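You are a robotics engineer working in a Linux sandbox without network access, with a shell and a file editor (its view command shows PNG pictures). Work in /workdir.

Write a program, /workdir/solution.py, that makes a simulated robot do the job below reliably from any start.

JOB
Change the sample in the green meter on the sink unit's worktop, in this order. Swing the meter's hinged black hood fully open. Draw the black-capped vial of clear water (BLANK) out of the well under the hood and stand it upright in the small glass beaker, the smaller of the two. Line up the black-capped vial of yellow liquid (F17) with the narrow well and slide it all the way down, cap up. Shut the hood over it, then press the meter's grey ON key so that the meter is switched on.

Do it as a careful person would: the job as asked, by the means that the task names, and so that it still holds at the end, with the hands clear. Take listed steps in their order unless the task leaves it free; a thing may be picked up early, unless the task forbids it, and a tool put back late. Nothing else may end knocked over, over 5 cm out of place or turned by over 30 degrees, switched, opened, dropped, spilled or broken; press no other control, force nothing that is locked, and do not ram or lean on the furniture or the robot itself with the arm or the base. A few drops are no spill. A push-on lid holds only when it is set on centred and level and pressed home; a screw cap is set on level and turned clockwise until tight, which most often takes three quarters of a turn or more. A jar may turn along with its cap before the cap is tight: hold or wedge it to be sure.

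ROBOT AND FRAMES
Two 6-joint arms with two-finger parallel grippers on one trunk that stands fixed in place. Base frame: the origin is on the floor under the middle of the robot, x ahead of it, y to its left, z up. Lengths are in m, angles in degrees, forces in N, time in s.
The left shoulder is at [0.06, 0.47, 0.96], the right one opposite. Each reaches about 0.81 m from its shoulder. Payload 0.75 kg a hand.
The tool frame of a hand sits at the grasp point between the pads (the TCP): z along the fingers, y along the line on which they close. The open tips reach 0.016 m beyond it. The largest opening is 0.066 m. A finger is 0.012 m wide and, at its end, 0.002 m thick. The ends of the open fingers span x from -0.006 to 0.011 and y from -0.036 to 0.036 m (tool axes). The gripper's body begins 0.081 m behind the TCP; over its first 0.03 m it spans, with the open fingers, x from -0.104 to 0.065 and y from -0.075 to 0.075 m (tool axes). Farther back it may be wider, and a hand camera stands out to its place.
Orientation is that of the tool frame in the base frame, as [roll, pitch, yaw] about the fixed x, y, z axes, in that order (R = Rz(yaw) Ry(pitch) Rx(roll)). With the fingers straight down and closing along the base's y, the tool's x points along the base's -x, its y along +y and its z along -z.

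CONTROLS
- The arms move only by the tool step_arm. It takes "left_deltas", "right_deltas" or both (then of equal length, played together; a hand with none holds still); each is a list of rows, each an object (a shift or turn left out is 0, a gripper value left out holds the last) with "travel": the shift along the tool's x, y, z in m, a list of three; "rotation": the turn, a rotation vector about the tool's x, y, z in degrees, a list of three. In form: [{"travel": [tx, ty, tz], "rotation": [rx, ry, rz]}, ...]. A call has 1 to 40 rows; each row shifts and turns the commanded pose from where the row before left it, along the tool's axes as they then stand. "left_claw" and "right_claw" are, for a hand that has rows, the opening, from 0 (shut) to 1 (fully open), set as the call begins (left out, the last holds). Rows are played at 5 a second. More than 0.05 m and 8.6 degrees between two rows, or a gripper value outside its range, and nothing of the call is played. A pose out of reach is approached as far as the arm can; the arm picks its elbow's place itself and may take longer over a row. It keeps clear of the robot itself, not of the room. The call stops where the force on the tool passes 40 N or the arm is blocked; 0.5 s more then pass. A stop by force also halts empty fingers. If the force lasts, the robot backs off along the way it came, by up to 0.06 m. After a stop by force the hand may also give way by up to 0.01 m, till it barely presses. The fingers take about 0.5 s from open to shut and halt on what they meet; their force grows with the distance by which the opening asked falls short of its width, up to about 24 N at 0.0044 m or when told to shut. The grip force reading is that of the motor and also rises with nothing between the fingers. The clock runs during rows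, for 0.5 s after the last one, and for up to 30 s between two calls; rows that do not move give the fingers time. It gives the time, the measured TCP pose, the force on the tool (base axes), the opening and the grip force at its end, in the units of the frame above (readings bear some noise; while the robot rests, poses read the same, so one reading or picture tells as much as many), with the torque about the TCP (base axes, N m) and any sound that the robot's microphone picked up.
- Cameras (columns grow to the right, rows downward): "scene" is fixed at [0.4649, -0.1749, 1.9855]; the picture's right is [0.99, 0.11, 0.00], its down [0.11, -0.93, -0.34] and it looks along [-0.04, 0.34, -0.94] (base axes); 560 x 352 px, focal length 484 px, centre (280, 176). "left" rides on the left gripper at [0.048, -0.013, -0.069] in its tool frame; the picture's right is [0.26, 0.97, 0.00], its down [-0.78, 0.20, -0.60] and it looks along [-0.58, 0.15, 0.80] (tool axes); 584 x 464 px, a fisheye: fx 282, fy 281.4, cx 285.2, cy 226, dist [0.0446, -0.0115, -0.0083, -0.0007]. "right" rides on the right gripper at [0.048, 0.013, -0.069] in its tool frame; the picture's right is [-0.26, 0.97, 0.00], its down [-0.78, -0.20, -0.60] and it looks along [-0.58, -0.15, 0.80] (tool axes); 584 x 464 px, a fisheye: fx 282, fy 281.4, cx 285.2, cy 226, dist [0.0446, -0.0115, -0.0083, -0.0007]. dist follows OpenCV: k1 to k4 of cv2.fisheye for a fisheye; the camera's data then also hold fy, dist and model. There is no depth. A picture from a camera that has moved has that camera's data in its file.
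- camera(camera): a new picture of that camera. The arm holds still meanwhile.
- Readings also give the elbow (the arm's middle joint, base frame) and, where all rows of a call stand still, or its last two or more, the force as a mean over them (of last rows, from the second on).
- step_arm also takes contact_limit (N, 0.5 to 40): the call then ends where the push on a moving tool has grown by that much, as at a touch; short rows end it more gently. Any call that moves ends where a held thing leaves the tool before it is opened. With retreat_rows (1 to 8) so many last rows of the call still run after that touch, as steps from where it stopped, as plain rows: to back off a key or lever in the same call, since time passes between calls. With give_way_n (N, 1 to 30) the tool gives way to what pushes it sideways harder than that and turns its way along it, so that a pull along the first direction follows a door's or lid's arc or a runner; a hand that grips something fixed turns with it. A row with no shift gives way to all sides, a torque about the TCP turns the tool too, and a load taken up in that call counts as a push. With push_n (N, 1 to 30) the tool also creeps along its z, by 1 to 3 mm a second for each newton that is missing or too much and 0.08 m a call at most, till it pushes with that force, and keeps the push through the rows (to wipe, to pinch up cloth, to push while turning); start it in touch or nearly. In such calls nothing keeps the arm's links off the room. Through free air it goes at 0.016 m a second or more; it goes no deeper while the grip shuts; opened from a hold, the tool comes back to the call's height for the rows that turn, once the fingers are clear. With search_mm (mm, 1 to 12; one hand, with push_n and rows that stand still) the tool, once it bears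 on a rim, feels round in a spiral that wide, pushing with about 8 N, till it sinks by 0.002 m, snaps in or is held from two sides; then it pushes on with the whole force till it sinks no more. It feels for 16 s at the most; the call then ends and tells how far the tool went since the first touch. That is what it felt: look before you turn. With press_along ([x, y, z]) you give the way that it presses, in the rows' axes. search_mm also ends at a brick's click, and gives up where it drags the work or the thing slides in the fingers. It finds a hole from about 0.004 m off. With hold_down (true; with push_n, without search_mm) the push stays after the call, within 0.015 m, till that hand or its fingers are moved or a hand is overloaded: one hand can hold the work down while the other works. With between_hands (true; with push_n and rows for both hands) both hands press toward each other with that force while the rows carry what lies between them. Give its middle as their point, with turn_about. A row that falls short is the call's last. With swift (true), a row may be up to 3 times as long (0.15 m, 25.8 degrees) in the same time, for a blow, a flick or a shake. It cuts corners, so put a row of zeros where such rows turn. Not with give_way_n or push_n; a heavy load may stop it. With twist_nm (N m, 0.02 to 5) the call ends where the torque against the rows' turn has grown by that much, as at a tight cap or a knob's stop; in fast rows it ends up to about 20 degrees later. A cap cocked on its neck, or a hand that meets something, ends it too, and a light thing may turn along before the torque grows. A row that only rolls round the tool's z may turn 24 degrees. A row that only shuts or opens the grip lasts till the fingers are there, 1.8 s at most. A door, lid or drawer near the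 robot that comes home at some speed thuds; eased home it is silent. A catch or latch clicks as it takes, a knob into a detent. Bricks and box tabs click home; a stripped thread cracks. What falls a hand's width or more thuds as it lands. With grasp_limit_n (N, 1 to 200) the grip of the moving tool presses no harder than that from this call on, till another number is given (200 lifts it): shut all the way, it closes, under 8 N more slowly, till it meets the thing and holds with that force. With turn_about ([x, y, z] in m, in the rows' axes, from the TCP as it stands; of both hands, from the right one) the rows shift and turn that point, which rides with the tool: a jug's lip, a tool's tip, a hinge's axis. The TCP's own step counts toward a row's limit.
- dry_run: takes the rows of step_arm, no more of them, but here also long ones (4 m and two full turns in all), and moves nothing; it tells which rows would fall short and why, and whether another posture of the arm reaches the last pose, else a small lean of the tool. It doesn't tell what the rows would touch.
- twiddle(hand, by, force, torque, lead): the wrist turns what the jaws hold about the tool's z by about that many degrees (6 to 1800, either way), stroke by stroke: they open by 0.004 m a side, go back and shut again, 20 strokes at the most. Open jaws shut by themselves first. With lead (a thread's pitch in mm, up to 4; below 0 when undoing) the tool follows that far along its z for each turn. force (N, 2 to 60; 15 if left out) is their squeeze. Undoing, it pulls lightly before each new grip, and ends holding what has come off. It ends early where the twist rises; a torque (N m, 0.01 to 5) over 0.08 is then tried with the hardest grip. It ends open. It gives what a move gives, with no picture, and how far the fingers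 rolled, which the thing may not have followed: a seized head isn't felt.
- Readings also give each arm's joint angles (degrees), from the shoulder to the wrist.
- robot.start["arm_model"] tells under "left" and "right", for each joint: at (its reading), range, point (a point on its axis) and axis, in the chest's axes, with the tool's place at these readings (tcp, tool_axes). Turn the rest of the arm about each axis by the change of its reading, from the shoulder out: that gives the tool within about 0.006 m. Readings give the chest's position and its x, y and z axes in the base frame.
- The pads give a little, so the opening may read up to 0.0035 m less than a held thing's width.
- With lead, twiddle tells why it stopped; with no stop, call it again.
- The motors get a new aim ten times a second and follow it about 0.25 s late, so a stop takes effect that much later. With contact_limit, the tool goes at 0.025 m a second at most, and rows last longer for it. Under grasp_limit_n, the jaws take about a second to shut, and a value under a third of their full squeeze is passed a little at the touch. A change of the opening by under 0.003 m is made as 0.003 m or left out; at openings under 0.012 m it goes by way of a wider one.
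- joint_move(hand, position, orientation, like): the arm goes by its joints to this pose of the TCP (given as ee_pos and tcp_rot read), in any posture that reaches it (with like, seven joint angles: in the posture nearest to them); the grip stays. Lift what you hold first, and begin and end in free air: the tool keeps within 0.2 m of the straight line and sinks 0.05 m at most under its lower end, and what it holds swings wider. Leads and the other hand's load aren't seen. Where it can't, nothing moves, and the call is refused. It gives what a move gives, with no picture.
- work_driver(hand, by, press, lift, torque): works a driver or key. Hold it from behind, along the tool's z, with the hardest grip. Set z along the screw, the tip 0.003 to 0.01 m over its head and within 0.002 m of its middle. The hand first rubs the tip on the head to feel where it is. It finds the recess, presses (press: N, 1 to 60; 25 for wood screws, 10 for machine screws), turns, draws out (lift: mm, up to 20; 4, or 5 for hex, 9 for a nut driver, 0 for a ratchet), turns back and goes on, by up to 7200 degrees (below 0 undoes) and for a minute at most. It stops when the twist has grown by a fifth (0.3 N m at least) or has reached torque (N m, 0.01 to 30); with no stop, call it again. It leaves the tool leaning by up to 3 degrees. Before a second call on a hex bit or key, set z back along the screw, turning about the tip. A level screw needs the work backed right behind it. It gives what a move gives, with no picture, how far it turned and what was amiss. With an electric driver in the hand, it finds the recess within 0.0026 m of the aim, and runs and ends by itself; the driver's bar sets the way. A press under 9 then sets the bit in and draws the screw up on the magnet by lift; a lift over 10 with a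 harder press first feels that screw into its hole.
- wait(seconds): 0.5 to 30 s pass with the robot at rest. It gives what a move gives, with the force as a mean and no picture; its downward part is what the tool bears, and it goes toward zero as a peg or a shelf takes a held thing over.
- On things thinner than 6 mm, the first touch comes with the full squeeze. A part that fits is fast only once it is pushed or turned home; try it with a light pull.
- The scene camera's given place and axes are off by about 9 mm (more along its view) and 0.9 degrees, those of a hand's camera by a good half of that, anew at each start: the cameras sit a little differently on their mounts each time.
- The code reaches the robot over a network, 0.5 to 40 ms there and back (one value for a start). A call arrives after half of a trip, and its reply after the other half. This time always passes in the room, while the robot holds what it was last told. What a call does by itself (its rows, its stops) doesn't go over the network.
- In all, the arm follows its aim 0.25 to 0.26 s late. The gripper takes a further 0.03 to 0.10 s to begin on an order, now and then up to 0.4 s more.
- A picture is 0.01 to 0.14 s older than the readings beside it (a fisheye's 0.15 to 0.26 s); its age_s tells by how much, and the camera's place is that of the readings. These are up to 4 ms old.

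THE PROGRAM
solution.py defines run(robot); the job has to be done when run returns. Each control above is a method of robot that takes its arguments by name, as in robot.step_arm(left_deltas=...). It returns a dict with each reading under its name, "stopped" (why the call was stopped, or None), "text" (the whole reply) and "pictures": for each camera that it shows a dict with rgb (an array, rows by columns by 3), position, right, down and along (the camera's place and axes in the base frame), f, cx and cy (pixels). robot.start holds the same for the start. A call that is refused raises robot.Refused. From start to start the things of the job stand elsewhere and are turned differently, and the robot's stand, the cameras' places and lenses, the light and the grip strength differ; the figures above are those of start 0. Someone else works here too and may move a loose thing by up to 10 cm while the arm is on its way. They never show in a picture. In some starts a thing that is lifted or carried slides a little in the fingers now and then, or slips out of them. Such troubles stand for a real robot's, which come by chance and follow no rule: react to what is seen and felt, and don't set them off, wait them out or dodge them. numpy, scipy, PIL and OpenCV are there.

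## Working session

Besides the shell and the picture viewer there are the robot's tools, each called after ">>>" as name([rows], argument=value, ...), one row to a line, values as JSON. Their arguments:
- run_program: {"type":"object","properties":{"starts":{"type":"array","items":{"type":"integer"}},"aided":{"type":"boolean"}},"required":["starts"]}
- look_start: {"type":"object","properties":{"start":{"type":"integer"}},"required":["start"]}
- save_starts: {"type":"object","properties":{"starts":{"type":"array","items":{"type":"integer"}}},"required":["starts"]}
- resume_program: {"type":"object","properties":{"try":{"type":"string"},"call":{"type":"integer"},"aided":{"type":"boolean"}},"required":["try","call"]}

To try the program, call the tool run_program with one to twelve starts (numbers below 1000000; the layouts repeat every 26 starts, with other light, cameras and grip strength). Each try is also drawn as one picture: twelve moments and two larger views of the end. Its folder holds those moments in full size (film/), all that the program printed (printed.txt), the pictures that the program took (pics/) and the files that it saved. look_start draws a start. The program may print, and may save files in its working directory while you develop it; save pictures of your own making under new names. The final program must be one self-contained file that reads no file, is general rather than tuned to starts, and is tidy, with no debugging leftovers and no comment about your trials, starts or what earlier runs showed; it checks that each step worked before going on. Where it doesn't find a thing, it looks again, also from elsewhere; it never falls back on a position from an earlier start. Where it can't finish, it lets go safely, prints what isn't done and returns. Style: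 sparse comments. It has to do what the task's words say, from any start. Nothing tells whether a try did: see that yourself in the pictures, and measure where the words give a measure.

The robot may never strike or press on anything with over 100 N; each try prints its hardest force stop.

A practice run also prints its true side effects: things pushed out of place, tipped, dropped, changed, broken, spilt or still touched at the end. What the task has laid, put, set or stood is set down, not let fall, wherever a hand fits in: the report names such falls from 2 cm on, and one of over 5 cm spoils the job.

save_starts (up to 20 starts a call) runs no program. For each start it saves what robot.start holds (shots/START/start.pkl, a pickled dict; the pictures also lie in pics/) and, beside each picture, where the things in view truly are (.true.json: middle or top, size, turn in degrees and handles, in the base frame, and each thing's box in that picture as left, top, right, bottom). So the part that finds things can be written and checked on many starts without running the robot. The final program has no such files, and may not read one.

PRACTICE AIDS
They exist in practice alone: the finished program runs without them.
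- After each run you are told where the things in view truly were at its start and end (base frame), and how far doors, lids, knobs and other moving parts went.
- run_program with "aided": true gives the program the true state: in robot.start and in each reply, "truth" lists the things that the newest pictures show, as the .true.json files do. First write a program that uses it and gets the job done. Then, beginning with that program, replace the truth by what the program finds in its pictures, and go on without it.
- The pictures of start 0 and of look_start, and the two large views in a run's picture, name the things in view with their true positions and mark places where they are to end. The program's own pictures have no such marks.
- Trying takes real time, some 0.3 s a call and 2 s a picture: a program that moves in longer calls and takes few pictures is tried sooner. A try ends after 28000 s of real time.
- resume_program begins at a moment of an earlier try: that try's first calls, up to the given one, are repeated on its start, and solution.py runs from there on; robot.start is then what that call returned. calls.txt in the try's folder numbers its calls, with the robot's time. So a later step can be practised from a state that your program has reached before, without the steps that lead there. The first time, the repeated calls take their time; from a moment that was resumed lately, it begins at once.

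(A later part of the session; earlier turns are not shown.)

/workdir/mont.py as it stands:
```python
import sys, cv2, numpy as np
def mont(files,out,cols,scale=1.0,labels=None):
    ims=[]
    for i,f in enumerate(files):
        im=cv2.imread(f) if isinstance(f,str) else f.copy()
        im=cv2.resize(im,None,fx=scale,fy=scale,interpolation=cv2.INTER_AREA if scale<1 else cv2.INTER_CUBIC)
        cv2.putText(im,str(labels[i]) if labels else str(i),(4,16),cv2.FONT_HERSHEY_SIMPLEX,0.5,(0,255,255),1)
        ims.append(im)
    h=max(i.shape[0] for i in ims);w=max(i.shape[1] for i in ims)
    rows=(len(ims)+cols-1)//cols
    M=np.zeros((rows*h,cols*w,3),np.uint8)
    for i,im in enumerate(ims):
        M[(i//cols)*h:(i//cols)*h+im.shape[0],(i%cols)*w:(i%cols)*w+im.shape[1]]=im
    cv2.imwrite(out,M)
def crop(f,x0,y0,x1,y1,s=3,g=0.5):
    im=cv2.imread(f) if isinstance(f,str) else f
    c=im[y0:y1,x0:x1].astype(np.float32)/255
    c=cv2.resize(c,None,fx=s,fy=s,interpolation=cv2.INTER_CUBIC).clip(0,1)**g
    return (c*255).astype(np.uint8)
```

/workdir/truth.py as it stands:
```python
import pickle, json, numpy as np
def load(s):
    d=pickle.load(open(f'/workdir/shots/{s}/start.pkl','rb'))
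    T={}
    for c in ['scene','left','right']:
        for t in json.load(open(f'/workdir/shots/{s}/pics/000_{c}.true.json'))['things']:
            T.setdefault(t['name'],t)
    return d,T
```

View /workdir/v/a.png

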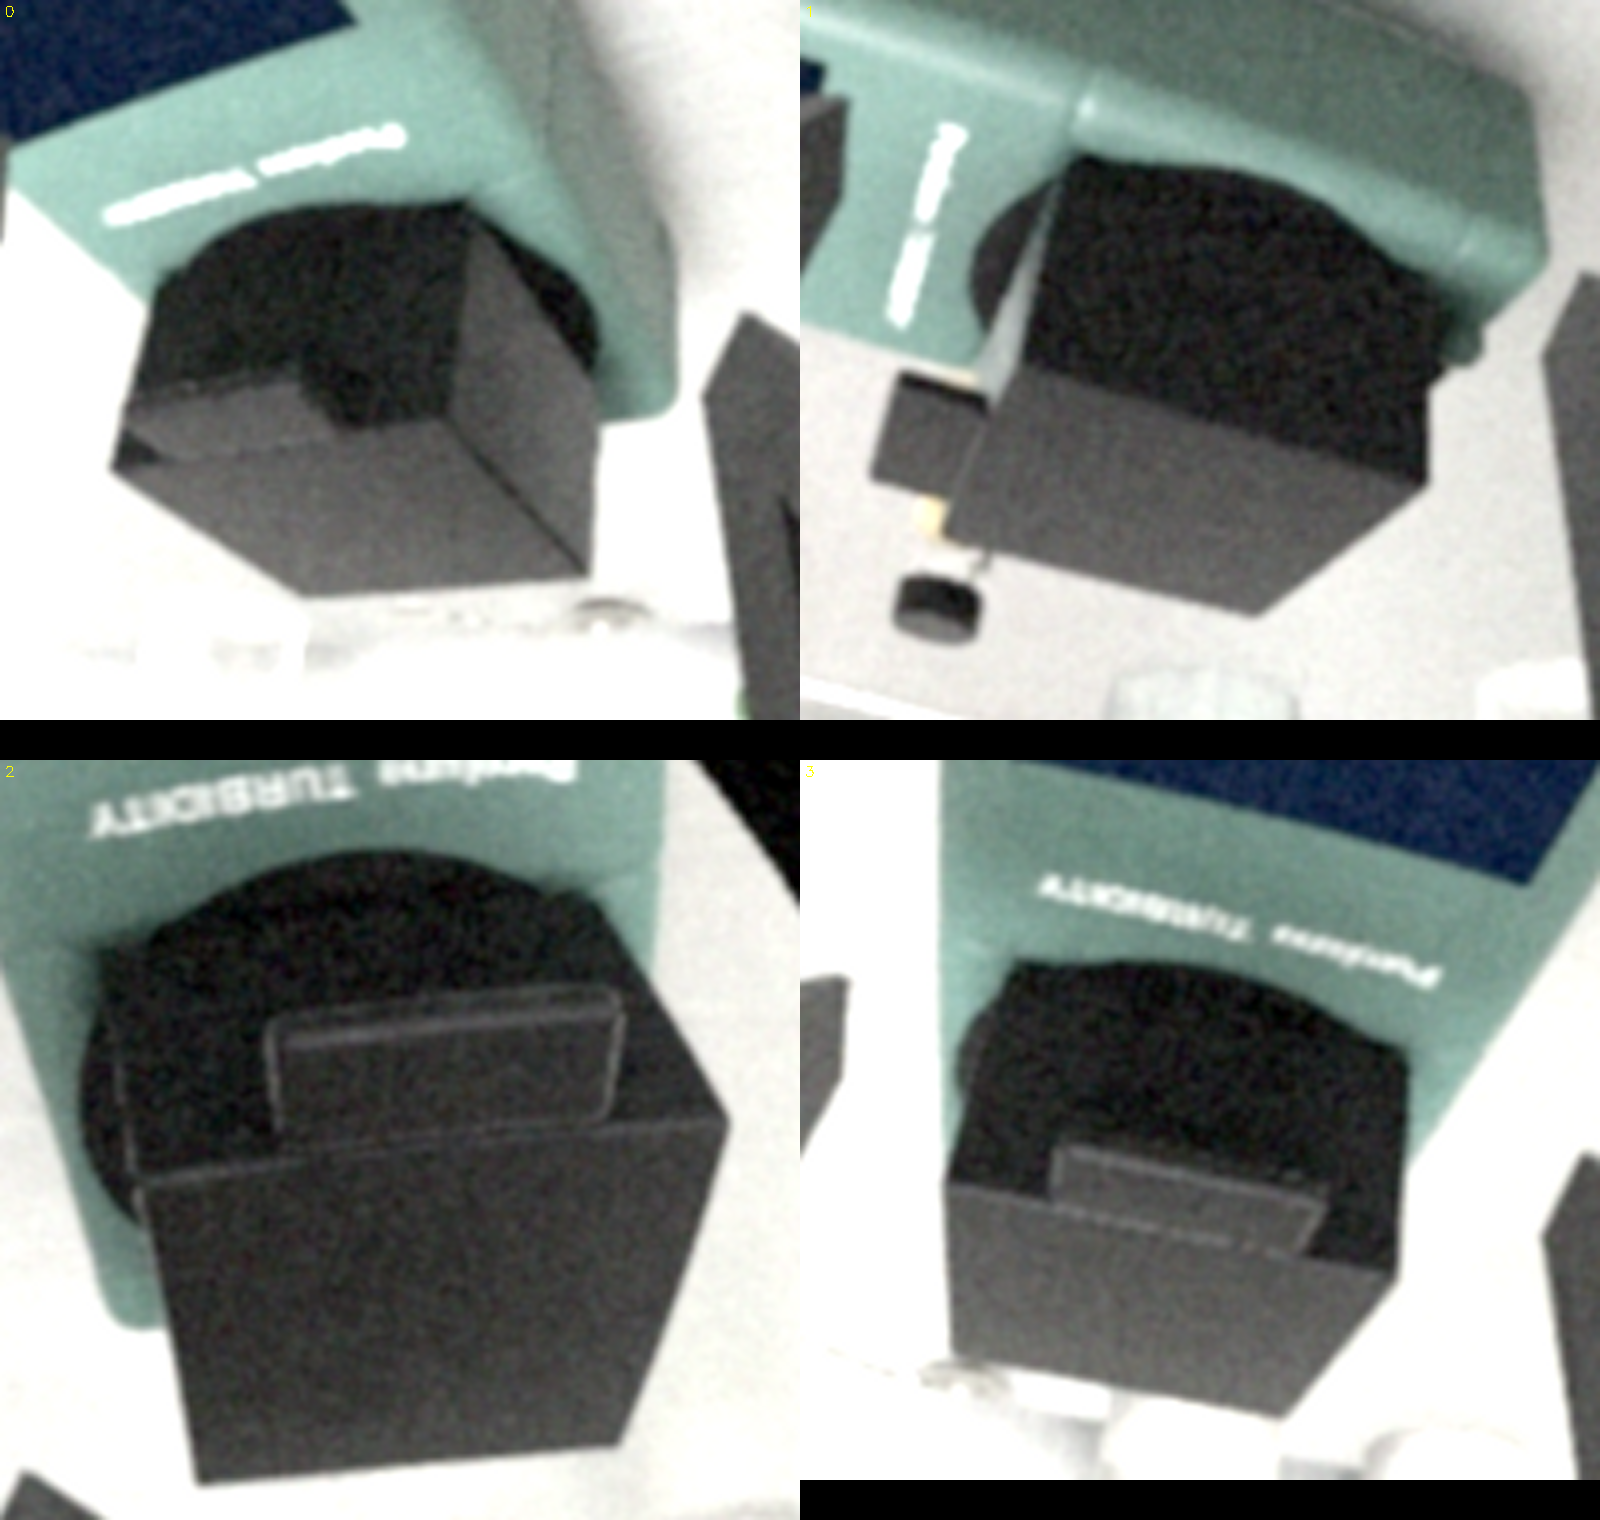

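View /workdir/v/b.png

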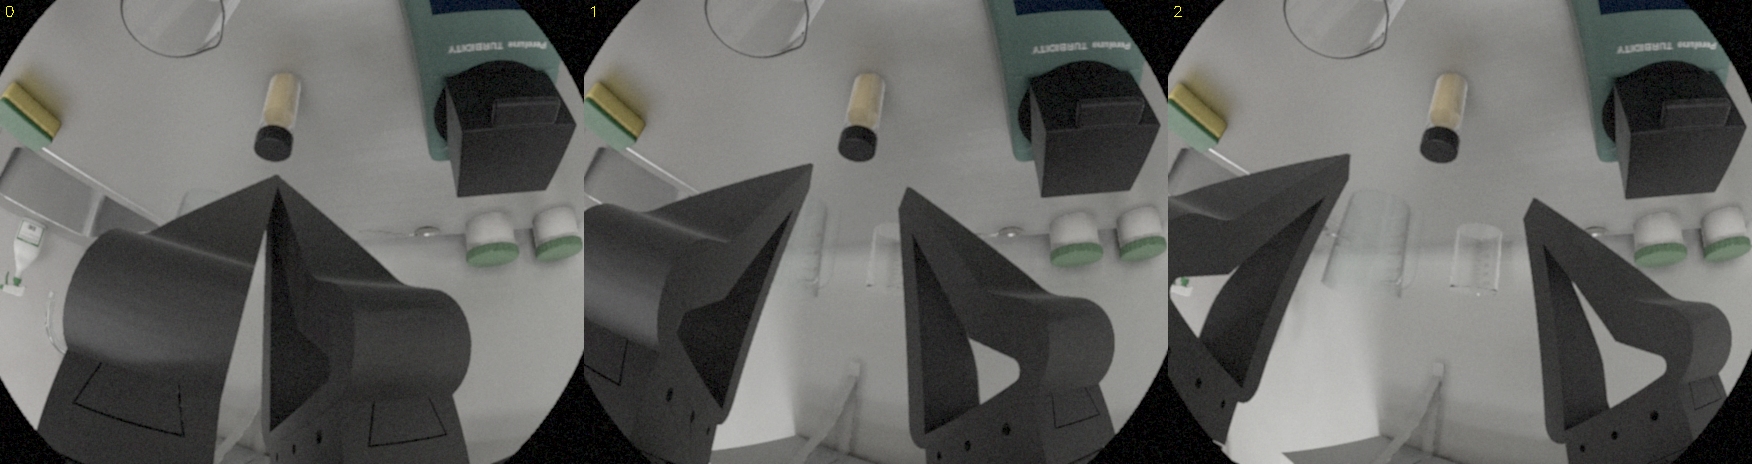

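```bash
cd /workdir && cat > geo.py <<'E'
import numpy as np, cv2, pickle
from scipy.spatial.transform import Rotation as Ro
from scipy.optimize import least_squares
np.set_printoptions(precision=4, suppress=True, linewidth=160)
def camT(p):
    R=np.column_stack([p['right'],p['down'],p['along']]); u,_,v=np.linalg.svd(R)
    T=np.eye(4);T[:3,:3]=u@v;T[:3,3]=p['position'];return T
def proj(p,T,X):
    c=(np.asarray(X,float)-T[:3,3])@T[:3,:3]
    if 'dist' in p:
        r=np.hypot(c[...,0],c[...,1])+1e-12;th=np.arctan2(r,c[...,2]);k=p['dist']
        d=th*(1+k[0]*th**2+k[1]*th**4+k[2]*th**6+k[3]*th**8)
        return np.stack([p['f']*d*c[...,0]/r+p['cx'],p['fy']*d*c[...,1]/r+p['cy']],-1)
    return np.stack([p['f']*c[...,0]/c[...,2]+p['cx'],p['f']*c[...,1]/c[...,2]+p['cy']],-1)
def ray(p,T,uv):
    uv=np.asarray(uv,float)
    x=(uv[...,0]-p['cx'])/p['f'];y=(uv[...,1]-p['cy'])/p.get('fy',p['f'])
    if 'dist' in p:
        d=np.hypot(x,y)+1e-12;th=d.copy();k=p['dist']
        for _ in range(10): th=d/(1+k[0]*th**2+k[1]*th**4+k[2]*th**6+k[3]*th**8)
        c=np.stack([np.sin(th)*x/d,np.sin(th)*y/d,np.cos(th)],-1)
    else:
        c=np.stack([x,y,np.ones_like(x)],-1);c/=np.linalg.norm(c,axis=-1,keepdims=True)
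    return c@T[:3,:3].T
def hit(p,T,uv,z):
    d=ray(p,T,uv);return T[:3,3]+d*((z-T[2,3])/d[...,2])[...,None]
def nudge(T,x):
    T2=T.copy();T2[:3,:3]=Ro.from_rotvec(x[3:6]).as_matrix()@T[:3,:3];T2[:3,3]+=x[:3];return T2
def toolT(r,s):
    T=np.eye(4);T[:3,:3]=Ro.from_euler('xyz',r[s+'_tcp_rot'],degrees=True).as_matrix();T[:3,3]=r[s+'_ee_pos'];return T
def topview(p,T,x0,x1,y0,y1,z,res):
    X,Y=np.meshgrid(np.arange(x1,x0,-res),np.arange(y1,y0,-res),indexing='ij')
    uv=proj(p,T,np.stack([X,Y,np.full_like(X,z)],-1)).astype(np.float32)
    return cv2.remap(p['rgb'],uv[...,0],uv[...,1],cv2.INTER_CUBIC)
E
python3 -c "
from geo import *
from mont import *
log=pickle.load(open('runs/004_start0/log.pkl','rb'))
print([t for t in log[2][0]['truth']][:3])
ims=[]
for r,s in log[:6]:
    p=r['pictures']['left'];T=camT(p)
    im=topview(p,T,0.504-.15,0.504+.15,0.2-.075,0.2+.075,0.962,0.0005)[...,::-1].copy()
    for x in np.arange(0,600,40): cv2.line(im,(0,x+20),(8,x+20),(0,0,255),1)
    cv2.drawMarker(im,(150,300),(0,0,255));cv2.drawMarker(im,(150-40,300+164),(0,0,255));cv2.drawMarker(im,(150+40,300+164),(0,0,255))
    ims.append(im)
mont(ims,'v/a.png',6)
"
```

```text
[{'name': 'meter hood', 'centre': [0.555, 0.2, 0.99], 'handles': [[0.514, 0.2, 1.002]], 'moves': 'turns', 'axis': [0.0, 1.0, 0.0], 'pivot': [0.601, 0.2, 0.968], 'now': -0.0, 'shut_open': [0.0, 100.0]}, {'name': 'small beaker', 'centre': [0.429, 0.056, 0.946], 'size': [0.056, 0.053, 0.071], 'yaw': -159.0, 'tilt': 0, 'foot_top_z': [0.91, 0.981]}, {'name': 'sample vial', 'centre': [0.537, 0.05, 0.945], 'size': [0.025, 0.025, 0.07], 'yaw': 90.0, 'tilt': 0, 'foot_top_z': [0.91, 0.98]}]
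```

View /workdir/v/a.png

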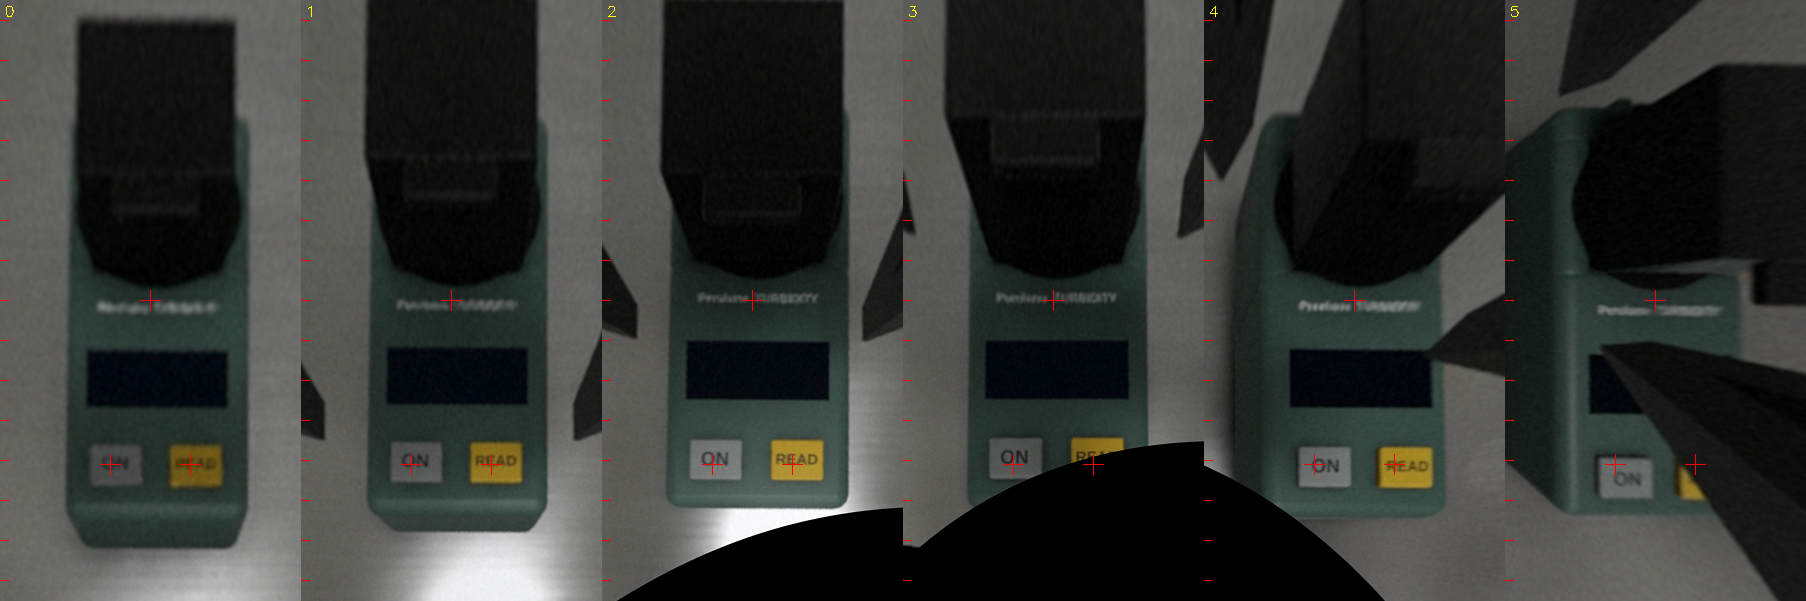

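```bash
cd /workdir && cat > edge.py <<'E'
from geo import *
import itertools
D0=dict(kx=0.010,ky=0.013,dx0=-0.051,dx1=-0.023,dy=0.035,dz=0.0522,bx0=-0.1075,bx1=0.1025,by=0.048,br=0.008,
        cr=0.042,cz=0.054,cx=0.053,hx0=0.021,hx1=0.085,hy=0.032,hz0=0.055,hz1=0.098,tx0=0.004,ty=0.018,tz0=0.090,tz1=0.094,kc=-0.082,kz=0.055)
def box(x0,x1,y0,y1,z0,z1): return np.array(list(itertools.product((x0,x1),(y0,y1),(z0,z1))),float)
def cyl(x,y,r,z0,z1,n=48):
    a=np.arange(n)*2*np.pi/n
    return np.array([[x+r*np.cos(t),y+r*np.sin(t),z] for z in (z0,z1) for t in a])
def rbox(x0,x1,y0,y1,z0,z1,r):
    out=[]
    a=np.radians([0,22.5,45,67.5,90])
    for sx,sy,sz in itertools.product((-1,1),repeat=3):
        c=np.array([(x0+r,x1-r)[sx>0],(y0+r,y1-r)[sy>0],(z0+r,z1-r)[sz>0]])
        for u in a:
            for v in a: out.append(c+r*np.array([sx*np.cos(u)*np.cos(v),sy*np.sin(u)*np.cos(v),sz*np.sin(v)]))
    return np.array(out)
PIV=np.array([0.097,0,0.058])
def solids(D,hood=0.0):
    H=Ro.from_euler('y',hood,degrees=True)
    sw=lambda V:H.apply(V-PIV)+PIV
    return [('body',rbox(D['bx0'],D['bx1'],-D['by'],D['by'],0,0.052,D['br']),-1,0),
     ('read',box(D['kc']-D['kx'],D['kc']+D['kx'],-0.02-D['ky'],-0.02+D['ky'],D['kz']-0.001,D['kz']),1,1),
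     ('on',box(D['kc']-D['kx'],D['kc']+D['kx'],0.02-D['ky'],0.02+D['ky'],D['kz']-0.001,D['kz']),1,1),
     ('disp',box(D['dx0'],D['dx1'],-D['dy'],D['dy'],0.052,D['dz']),-1,1),
     ('disc',cyl(D['cx'],0,D['cr'],0.052,D['cz']),-1,2),
     ('hood',sw(box(D['hx0'],D['hx1'],-D['hy'],D['hy'],D['hz0'],D['hz1'])),-1,2),
     ('tab',sw(box(D['tx0'],D['hx0']+0.002,-D['ty'],D['ty'],D['tz0'],D['tz1'])),-1,2)]
def outline(p,T,V,step=4.0):
    v=V-T[:3,3]; m=v.mean(0); m/=np.linalg.norm(m)
    a=np.cross(m,[0.3,0.5,0.81]);a/=np.linalg.norm(a);b=np.cross(m,a)
    q=np.stack([v@a,v@b],1)/np.maximum(v@m,1e-3)[:,None]
    h=cv2.convexHull(q.astype(np.float32),returnPoints=False)[:,0]
    uv=proj(p,T,V[h]);L=np.linalg.norm(np.roll(uv,-1,0)-uv,axis=1);c=np.r_[0,np.cumsum(L)]
    s=np.linspace(0,c[-1],max(24,int(c[-1]/step)),endpoint=False)
    k=np.clip(np.searchsorted(c,s,'right')-1,0,len(h)-1);t=(s-c[k])/np.maximum(L[k],1e-9)
    return h[k],np.roll(h,-1)[k],t
def gray(p):
    if 'g' not in p: p['g']=cv2.GaussianBlur(p['rgb'].astype(np.float32)@np.float32([0.5,0.4,0.1]),(0,0),0.7)
    return p['g']
def measure(p,T,S,reach,hide=None):
    g=gray(p);H,W=g.shape
    outs=[];masks=[]
    for name,V,sg,layer in S:
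        i,j,t=outline(p,T,V);X=V[i]*(1-t[:,None])+V[j]*t[:,None];uv=proj(p,T,X)
        m=np.zeros((H,W),np.uint8);cv2.fillPoly(m,[np.round(uv).astype(np.int32)],1);masks.append(cv2.dilate(m,np.ones((5,5),np.uint8)))
        tg=np.roll(uv,-1,0)-np.roll(uv,1,0);nl=np.linalg.norm(tg,axis=1)+1e-9
        straight=nl/(np.linalg.norm(np.roll(uv,-1,0)-uv,axis=1)+np.linalg.norm(np.roll(uv,1,0)-uv,axis=1)+1e-9)>0.97
        n=np.stack([tg[:,1],-tg[:,0]],1)/nl[:,None]
        if np.sum(n*(uv-uv.mean(0)))<0:n=-n
        outs.append((i,j,t,uv,n,straight))
    res=[]
    for k,(name,V,sg,layer) in enumerate(S):
        i,j,t,uv,n,ok=outs[k]
        ok=ok&(uv[:,0]>4)&(uv[:,0]<W-5)&(uv[:,1]>4)&(uv[:,1]<H-5)&(np.hypot(uv[:,0]-p['cx'],uv[:,1]-p['cy'])<305)
        px=np.clip(np.round(uv).astype(int),0,[W-1,H-1])
        for k2,s2 in enumerate(S):
            if k2!=k and s2[3]>=layer and not (layer==1 and s2[3]==1): ok&=masks[k2][px[:,1],px[:,0]]==0
        if hide is not None: ok&=hide[px[:,1],px[:,0]]==0
        if not ok.any(): continue
        i,j,t,uv,n=i[ok],j[ok],t[ok],uv[ok],n[ok]
        s=np.arange(-reach-1.5,reach+1.51,0.5)
        tg=np.stack([-n[:,1],n[:,0]],1);prof=0
        for o in (-1.3,0,1.3):
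            q=(uv[:,None]+n[:,None]*s[None,:,None]+o*tg[:,None]).astype(np.float32)
            prof=prof+cv2.remap(g,q[...,0],q[...,1],cv2.INTER_LINEAR,borderMode=cv2.BORDER_REPLICATE)/3
        d=sg*(prof[:,:-4]-prof[:,4:]);ss=s[2:-2]
        rel=d/np.sqrt(prof[:,:-4]+prof[:,4:]+20)
        b=np.clip(np.argmax(rel*np.exp(-0.5*(ss/(reach*1.2))**2),1),1,len(ss)-2);r=np.arange(len(b))
        for _ in range(2): b=np.clip(b+np.sign(d[r,b+1]-d[r,b-1]).astype(int)*(np.maximum(d[r,b+1],d[r,b-1])>d[r,b]),1,len(ss)-2)
        den=d[r,b-1]-2*d[r,b]+d[r,b+1];off=ss[b]+0.25*(d[r,b-1]-d[r,b+1])/np.minimum(den,-1e-6)
        good=(rel[r,b]>0.6)&(np.abs(off-ss[b])<0.3)
        res.append((k,i[good],j[good],t[good],(uv+n*off[:,None])[good],n[good]))
    return res
def resid(p,T,S,M):
    return np.concatenate([np.sum((proj(p,T,S[k][1][i]*(1-t[:,None])+S[k][1][j]*t[:,None])-q)*n,1) for k,i,j,t,q,n in M])
def fit(p,T0,S,hide=None,reaches=(14,9,5,3,2)):
    x=np.zeros(6)
    for reach in reaches:
        M=measure(p,nudge(T0,x),S,reach,hide)
        f=lambda x:np.r_[resid(p,nudge(T0,x),S,M),x/np.array([.02,.02,.02,.07,.07,.07])]
        x=least_squares(f,x,loss='cauchy',f_scale=max(0.4,reach/5),x_scale=[.001]*3+[.005]*3).x
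    return nudge(T0,x),x,M
def draw(p,T,S,M=None,s=2):
    im=cv2.resize(((p['rgb'][...,::-1]/255.)**0.6*255).astype(np.uint8),None,fx=s,fy=s,interpolation=cv2.INTER_CUBIC)
    for name,V,*_ in S:
        i,j,t=outline(p,T,V);uv=proj(p,T,V[i]*(1-t[:,None])+V[j]*t[:,None])
        for u in uv: cv2.circle(im,tuple(np.round((u+.5)*s-.5).astype(int)),1,(0,0,255),-1)
    for m in M or []:
        for u in m[4]: cv2.circle(im,tuple(np.round((u+.5)*s-.5).astype(int)),1,(0,255,0),-1)
    return im
E
cat > t1.py <<'E'
from edge import *
from mont import *
log=pickle.load(open('runs/004_start0/log.pkl','rb'))
pics=[r['pictures']['left'] for r,s in log[:8]]
hide=np.zeros((464,584),np.uint8)
cv2.fillPoly(hide,[np.array([[190,145],[190,185],[75,464],[0,464],[0,190]]),np.array([[365,188],[348,215],[370,464],[584,464],[584,300]])],1)
O=np.array([0.504,0.2,0.91])
D=dict(D0);S=solids(D)
Ts=[];T0s=[]
for p in pics:
    T=camT(p);T[:3,3]-=O;T0s.append(T)
    T1,x,M=fit(p,T,S,hide);Ts.append(T1)
keys=[k for k in D if k not in('kc','kz','dz')]
for it,reach in enumerate((8,6,4,3,2,2)):
    S=solids(D);Ms=[measure(p,T,S,reach,hide) for p,T in zip(pics,Ts)]
    def f(x):
        D2=dict(D);D2.update({k:D[k]+v for k,v in zip(keys,x)});S2=solids(D2);y=x[len(keys):].reshape(-1,6)
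        return np.concatenate([resid(p,nudge(T,d),S2,M) for p,T,M,d in zip(pics,Ts,Ms,y)]+[x[:len(keys)]/0.003,[(D2['cx']-0.053)/1e-4]])
    r=least_squares(f,np.zeros(len(keys)+6*len(pics)),loss='cauchy',f_scale=max(0.3,reach/5),x_scale=0.001,max_nfev=10)
    D.update({k:D[k]+v for k,v in zip(keys,r.x)});Ts=[nudge(T,d) for T,d in zip(Ts,r.x[len(keys):].reshape(-1,6))]
    print(reach,np.median(np.abs(r.fun)),len(r.fun))
print({k:round(float(v),4) for k,v in D.items()})
for T,T0 in zip(Ts,T0s): print((T[:3,3]-T0[:3,3])*1000,np.degrees(Ro.from_matrix(T[:3,:3]@T0[:3,:3].T).as_rotvec()))
S=solids(D)
mont([draw(p,T,S,M)[:760,200:1000] for p,T,M in list(zip(pics,Ts,Ms))[2:6]],'v/a.png',2)
E
time python3 t1.py
```

```text
8 0.21207614120005996 2189
6 0.19322705437618096 2169
4 0.1397669880478296 2132
3 0.11119151860090354 2068
2 0.10167957267593337 2051
2 0.10058899883964115 2051
{'kx': 0.0098, 'ky': 0.0126, 'dx0': -0.0511, 'dx1': -0.0215, 'dy': 0.0359, 'dz': 0.0522, 'bx0': -0.1064, 'bx1': 0.1084, 'by': 0.0478, 'br': 0.0081, 'cr': 0.0429, 'cz': 0.0522, 'cx': 0.0538, 'hx0': 0.0203, 'hx1': 0.0873, 'hy': 0.0336, 'hz0': 0.0506, 'hz1': 0.0944, 'tx0': 0.0043, 'ty': 0.0168, 'tz0': 0.0904, 'tz1': 0.0946, 'kc': -0.082, 'kz': 0.055}
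[-5.8455  1.0788 -0.154 ] [ 0.1632 -1.5162  0.4963]
[-5.7028  1.8873  0.7586] [ 0.0461 -1.6195  0.317 ]
[-6.0956  2.4049  0.0344] [-0.1182 -1.6476  0.4972]
[-5.2287  2.1338 -0.9507] [-0.128  -1.4385 -0.091 ]
[-0.797   4.5855 -0.1715] [-0.249  -1.113   0.1495]
[3.958  3.8486 0.9739] [-0.2199 -0.6261  0.1564]
[-0.8884  4.519  -0.9654] [-0.269  -1.1831  0.0636]
[-1.6123  2.9604 -1.8029] [-0.0857 -1.4266  0.1513]
real	0m17.295s
user	0m21.674s
sys	0m0.274s
```

View /workdir/v/a.png

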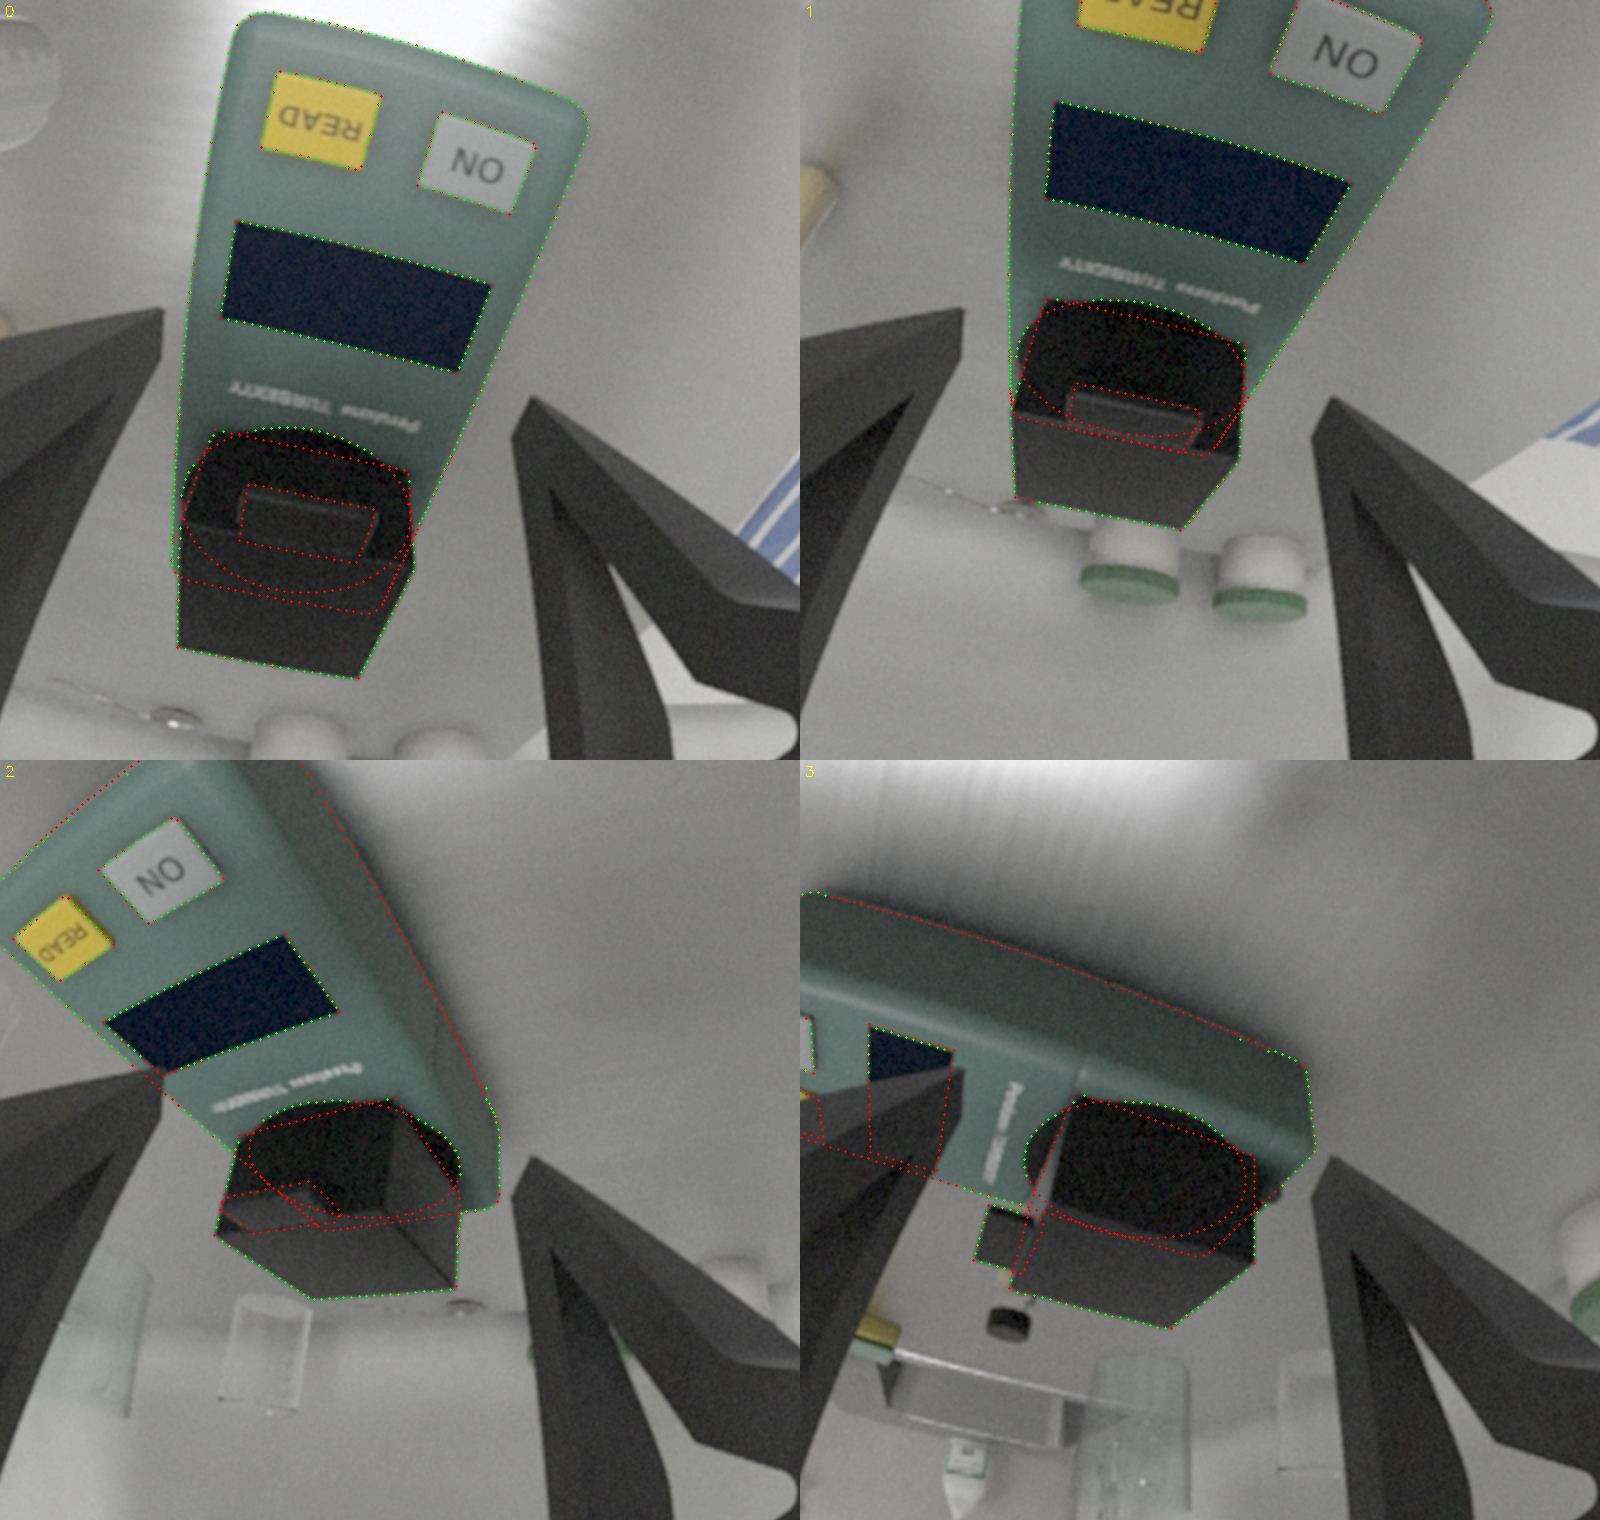

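```bash
cd /workdir && cat > t2.py <<'E'
from edge import *
from mont import *
from truth import *
F0=dict(zt=0.016,xa=-0.006,xb=0.006,t=0.002,xc=-0.012,xd=0.012,w=0.02,h=0.0)
ZB=-0.02
def fingers(F,op):
    out=[]
    for s in(-1,1):
        h=op/2+F['h']
        V=np.array([[x,s*y,F['zt']] for x in(F['xa'],F['xb']) for y in(h,h+F['t'])]+[[x,s*y,ZB] for x in(F['xc'],F['xd']) for y in(h,h+F['w'])])
        out.append(('f',V,-1,3))
    return out
def fmeasure(p,T,S,reach):
    M=measure(p,T,S,reach);o=[]
    for k,i,j,t,q,n in M:
        X=S[k][1][i]*(1-t[:,None])+S[k][1][j]*t[:,None];ok=X[:,2]>ZB+0.006
        o.append((k,i[ok],j[ok],t[ok],q[ok],n[ok]))
    return o
if __name__=='__main__':
    data=[]
    for s in range(24):
        d,_=load(s)
        for side in('left','right'):
            p=d['pictures'][side];T=np.linalg.inv(toolT(d,side))@camT(p)
            data.append([p,T,d[side+'_opening'],side])
    for side in('left','right'):
        Tm=np.mean([x[1] for x in data if x[3]==side],0);print(side,Tm, np.std([x[1][:3,3] for x in data if x[3]==side],0))
    p,T,op,_=data[0]
    for uv,y in(((181,154),-.033),((181,179),-.033),((366,198),.033),((357,219),.033),((76,400),-.033),((382,440),.033)):
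        r=ray(p,T,np.array(uv,float));print(uv,T[:3,3]+r*(y-T[1,3])/r[1])
    mont([draw(p,T,fingers(F0,op),None,3)[350:900,300:1400] for p,T,op,_ in data[:6]],'v/a.png',2,0.8)
E
time python3 t2.py
```

```text
left [[ 0.2558 -0.7758 -0.5768  0.0475]
 [ 0.9667  0.2051  0.1529 -0.0129]
 [-0.0003 -0.5967  0.8024 -0.0693]
 [ 0.      0.      0.      1.    ]] [0.0007 0.0007 0.0002]
right [[-0.2564 -0.7757 -0.5767  0.0478]
 [ 0.9666 -0.2059 -0.1529  0.0127]
 [-0.0002 -0.5966  0.8026 -0.0696]
 [ 0.      0.      0.      1.    ]] [0.001  0.0003 0.0013]
(181, 154) [ 0.0134 -0.033  -0.0004]
(181, 179) [ 0.0045 -0.033   0.0015]
(366, 198) [0.0003 0.033  0.0253]
(357, 219) [-0.0096  0.033   0.0243]
(76, 400) [ 0.0017 -0.033  -0.0614]
(382, 440) [-0.0251  0.033  -0.0563]
real	0m1.363s
user	0m1.007s
sys	0m0.306s
```

View /workdir/v/a.png

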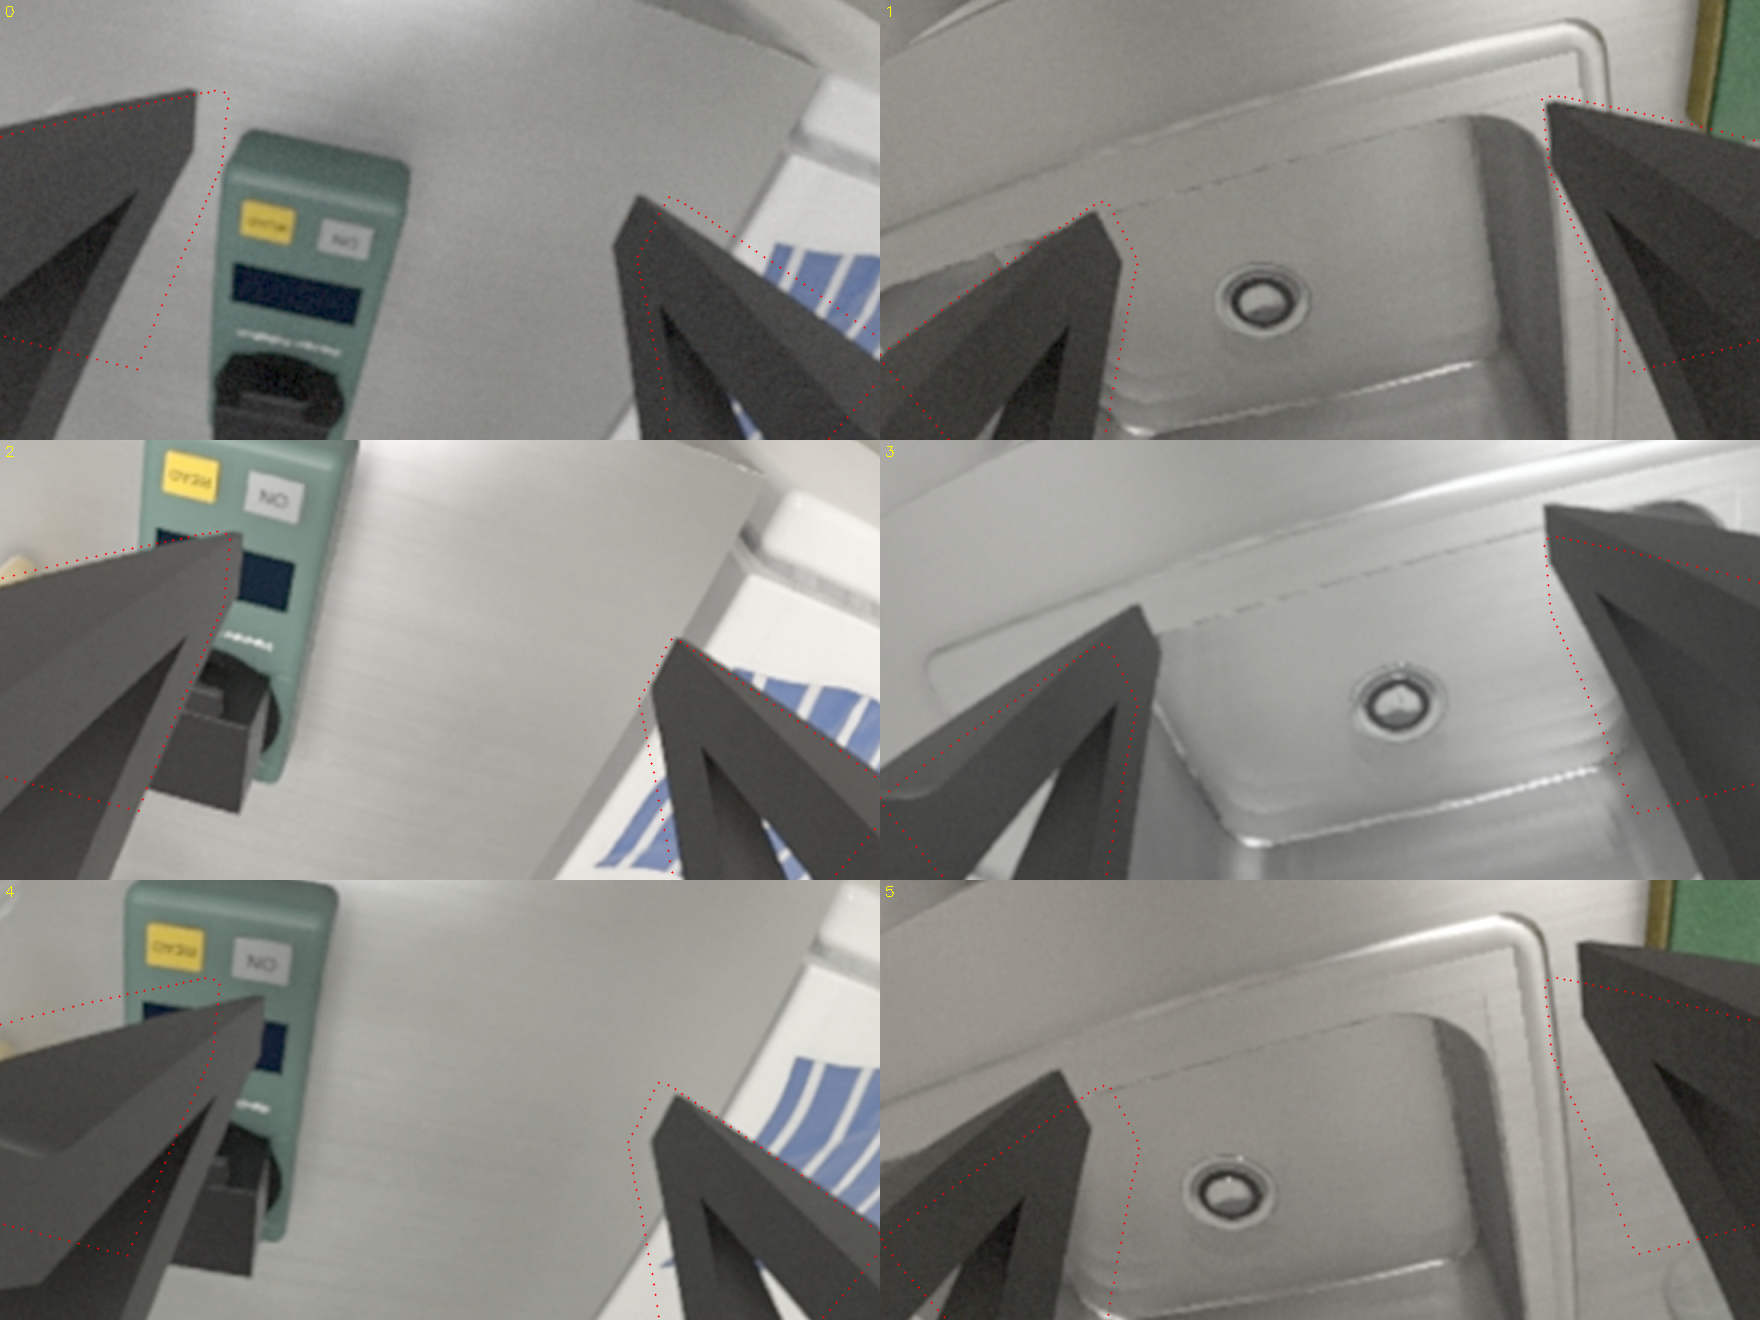

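```bash
cd /workdir && cat > t2.py <<'E'
from edge import *
from mont import *
from truth import *
from scipy.sparse import lil_matrix
F0=dict(zt=0.016,xa=-0.005,xb=0.005,t=0.001,xc=-0.013,xd=0.013,w=0.025,h=0.0)
ZB=-0.03
def fingers(F,op):
    out=[]
    for s in(-1,1):
        h=op/2+F['h']
        V=np.array([[x,s*y,F['zt']] for x in(F['xa'],F['xb']) for y in(h,h+F['t'])]+[[x,s*y,ZB] for x in(F['xc'],F['xd']) for y in(h,h+F['w'])])
        out.append(('f',V,-1,3))
    return out
def fmeasure(p,T,S,reach):
    M=measure(p,T,S,reach);o=[]
    for k,i,j,t,q,n in M:
        X=S[k][1][i]*(1-t[:,None])+S[k][1][j]*t[:,None];ok=X[:,2]>ZB+0.006
        o.append((k,i[ok],j[ok],t[ok],q[ok],n[ok]))
    return o
def coarse(p,T,S):
    Xs=[];ns=[]
    for _,V,*_ in S:
        i,j,t=outline(p,T,V,5);X=V[i]*(1-t[:,None])+V[j]*t[:,None];uv=proj(p,T,X)
        tg=np.roll(uv,-1,0)-np.roll(uv,1,0);n=np.stack([tg[:,1],-tg[:,0]],1);n/=np.linalg.norm(n,axis=1,keepdims=True)
        if np.sum(n*(uv-uv.mean(0)))<0:n=-n
        ok=X[:,2]>-0.012;Xs.append(X[ok]);ns.append(n[ok])
    X=np.concatenate(Xs);n=np.concatenate(ns)
    a=np.arange(-0.012,0.0121,0.001)
    c=np.array(list(itertools.product(a,a,np.arange(-0.009,0.0091,0.003))))@T[:3,:3].T
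    uv=proj(p,T,X[None]-c[:,None]);g=gray(p)
    s=lambda q:cv2.remap(g,q[...,0].astype(np.float32),q[...,1].astype(np.float32),cv2.INTER_LINEAR,borderMode=cv2.BORDER_REPLICATE)
    o,i=s(uv+3*n),s(uv-3*n);sc=np.clip((o-i)/(o+i+10),-0.1,0.3).mean(1)
    return nudge(T,np.r_[c[np.argmax(sc)],0,0,0])
if __name__=='__main__':
    data=[]
    for s in range(40):
        d,_=load(s)
        for side in('left','right'):
            p=d['pictures'][side];T=np.linalg.inv(toolT(d,side))@camT(p)
            data.append([p,T,d[side+'_opening'],side])
    F=dict(F0);keys=list(F);keys.remove('h')
    Ts=[coarse(p,T,fingers(F,op)) for p,T,op,_ in data]
    sig=np.array([.003]*3+[.005]*3)
    xs=[np.r_[T1[:3,3]-d[1][:3,3],0,0,0] for T1,d in zip(Ts,data)]
    for reach in(6,4,3,2):
        Ms=[fmeasure(d[0],nudge(d[1],x),fingers(F,d[2]),reach) for d,x in zip(data,xs)]
        def parts(v):
            F2=dict(F);F2.update({k:F[k]+a for k,a in zip(keys,v)})
            return [np.r_[resid(d[0],nudge(d[1],x),fingers(F2,d[2]),M),0.3*x/sig] for d,M,x in zip(data,Ms,v[len(keys):].reshape(-1,6))]
        v0=np.r_[np.zeros(len(keys)),np.ravel(xs)];ps=parts(v0);J=lil_matrix((sum(map(len,ps)),len(v0)),dtype=int);o=0
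        for k,q in enumerate(ps): J[o:o+len(q),:len(keys)]=1;J[o:o+len(q),len(keys)+6*k:len(keys)+6*k+6]=1;o+=len(q)
        r=least_squares(lambda v:np.concatenate(parts(v)),v0,jac_sparsity=J,loss='cauchy',f_scale=max(.4,reach/5),x_scale=0.001,max_nfev=40,tr_options=dict(atol=1e-10,btol=1e-10,maxiter=2000))
        F.update({k:F[k]+a for k,a in zip(keys,r.x)});xs=r.x[len(keys):].reshape(-1,6)
        print(reach,np.median(np.abs(r.fun)),{k:round(float(v),4) for k,v in F.items()})
    for o in(0,1): print(xs[o::2].mean(0)*1000,xs[o::2].std(0)*1000,np.abs(xs[o::2]).max(0)*1000)
    mont([draw(d[0],nudge(d[1],x),fingers(F,d[2]),M,3)[350:900,300:1400] for d,x,M in list(zip(data,xs,Ms))[:6]],'v/a.png',2,0.8)
E
time python3 t2.py
```

```text
6 0.3915940273344307 {'zt': 0.0159, 'xa': -0.0048, 'xb': 0.0057, 't': -0.0008, 'xc': -0.0138, 'xd': 0.0153, 'w': 0.0181, 'h': 0.0}
4 0.17856204109863266 {'zt': 0.0077, 'xa': -0.0002, 'xb': 0.0082, 't': -0.0034, 'xc': -0.0132, 'xd': 0.0165, 'w': 0.0138, 'h': 0.0}
3 0.1641230433011879 {'zt': 0.0077, 'xa': -0.0002, 'xb': 0.0082, 't': -0.0034, 'xc': -0.0132, 'xd': 0.0165, 'w': 0.0137, 'h': 0.0}
2 0.15055614261110375 {'zt': 0.0076, 'xa': -0.0002, 'xb': 0.0082, 't': -0.0034, 'xc': -0.0131, 'xd': 0.0165, 'w': 0.0137, 'h': 0.0}
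[-4.6257  2.1875  1.4416  0.4367 -0.0422 -0.0117] [3.7647 2.9371 4.2938 1.9297 0.7285 3.4295] [12.3741  8.9009  9.7793  3.8708  1.6874  6.3292]
[-4.0417 -1.3985  0.9756 -0.4731  0.0274 -0.1202] [4.355  2.8076 5.3448 1.5857 0.6797 2.5711] [11.1662  7.1535 12.3227  4.1344  1.5833  6.8605]
real	0m31.611s
user	0m38.373s
sys	0m1.116s
```

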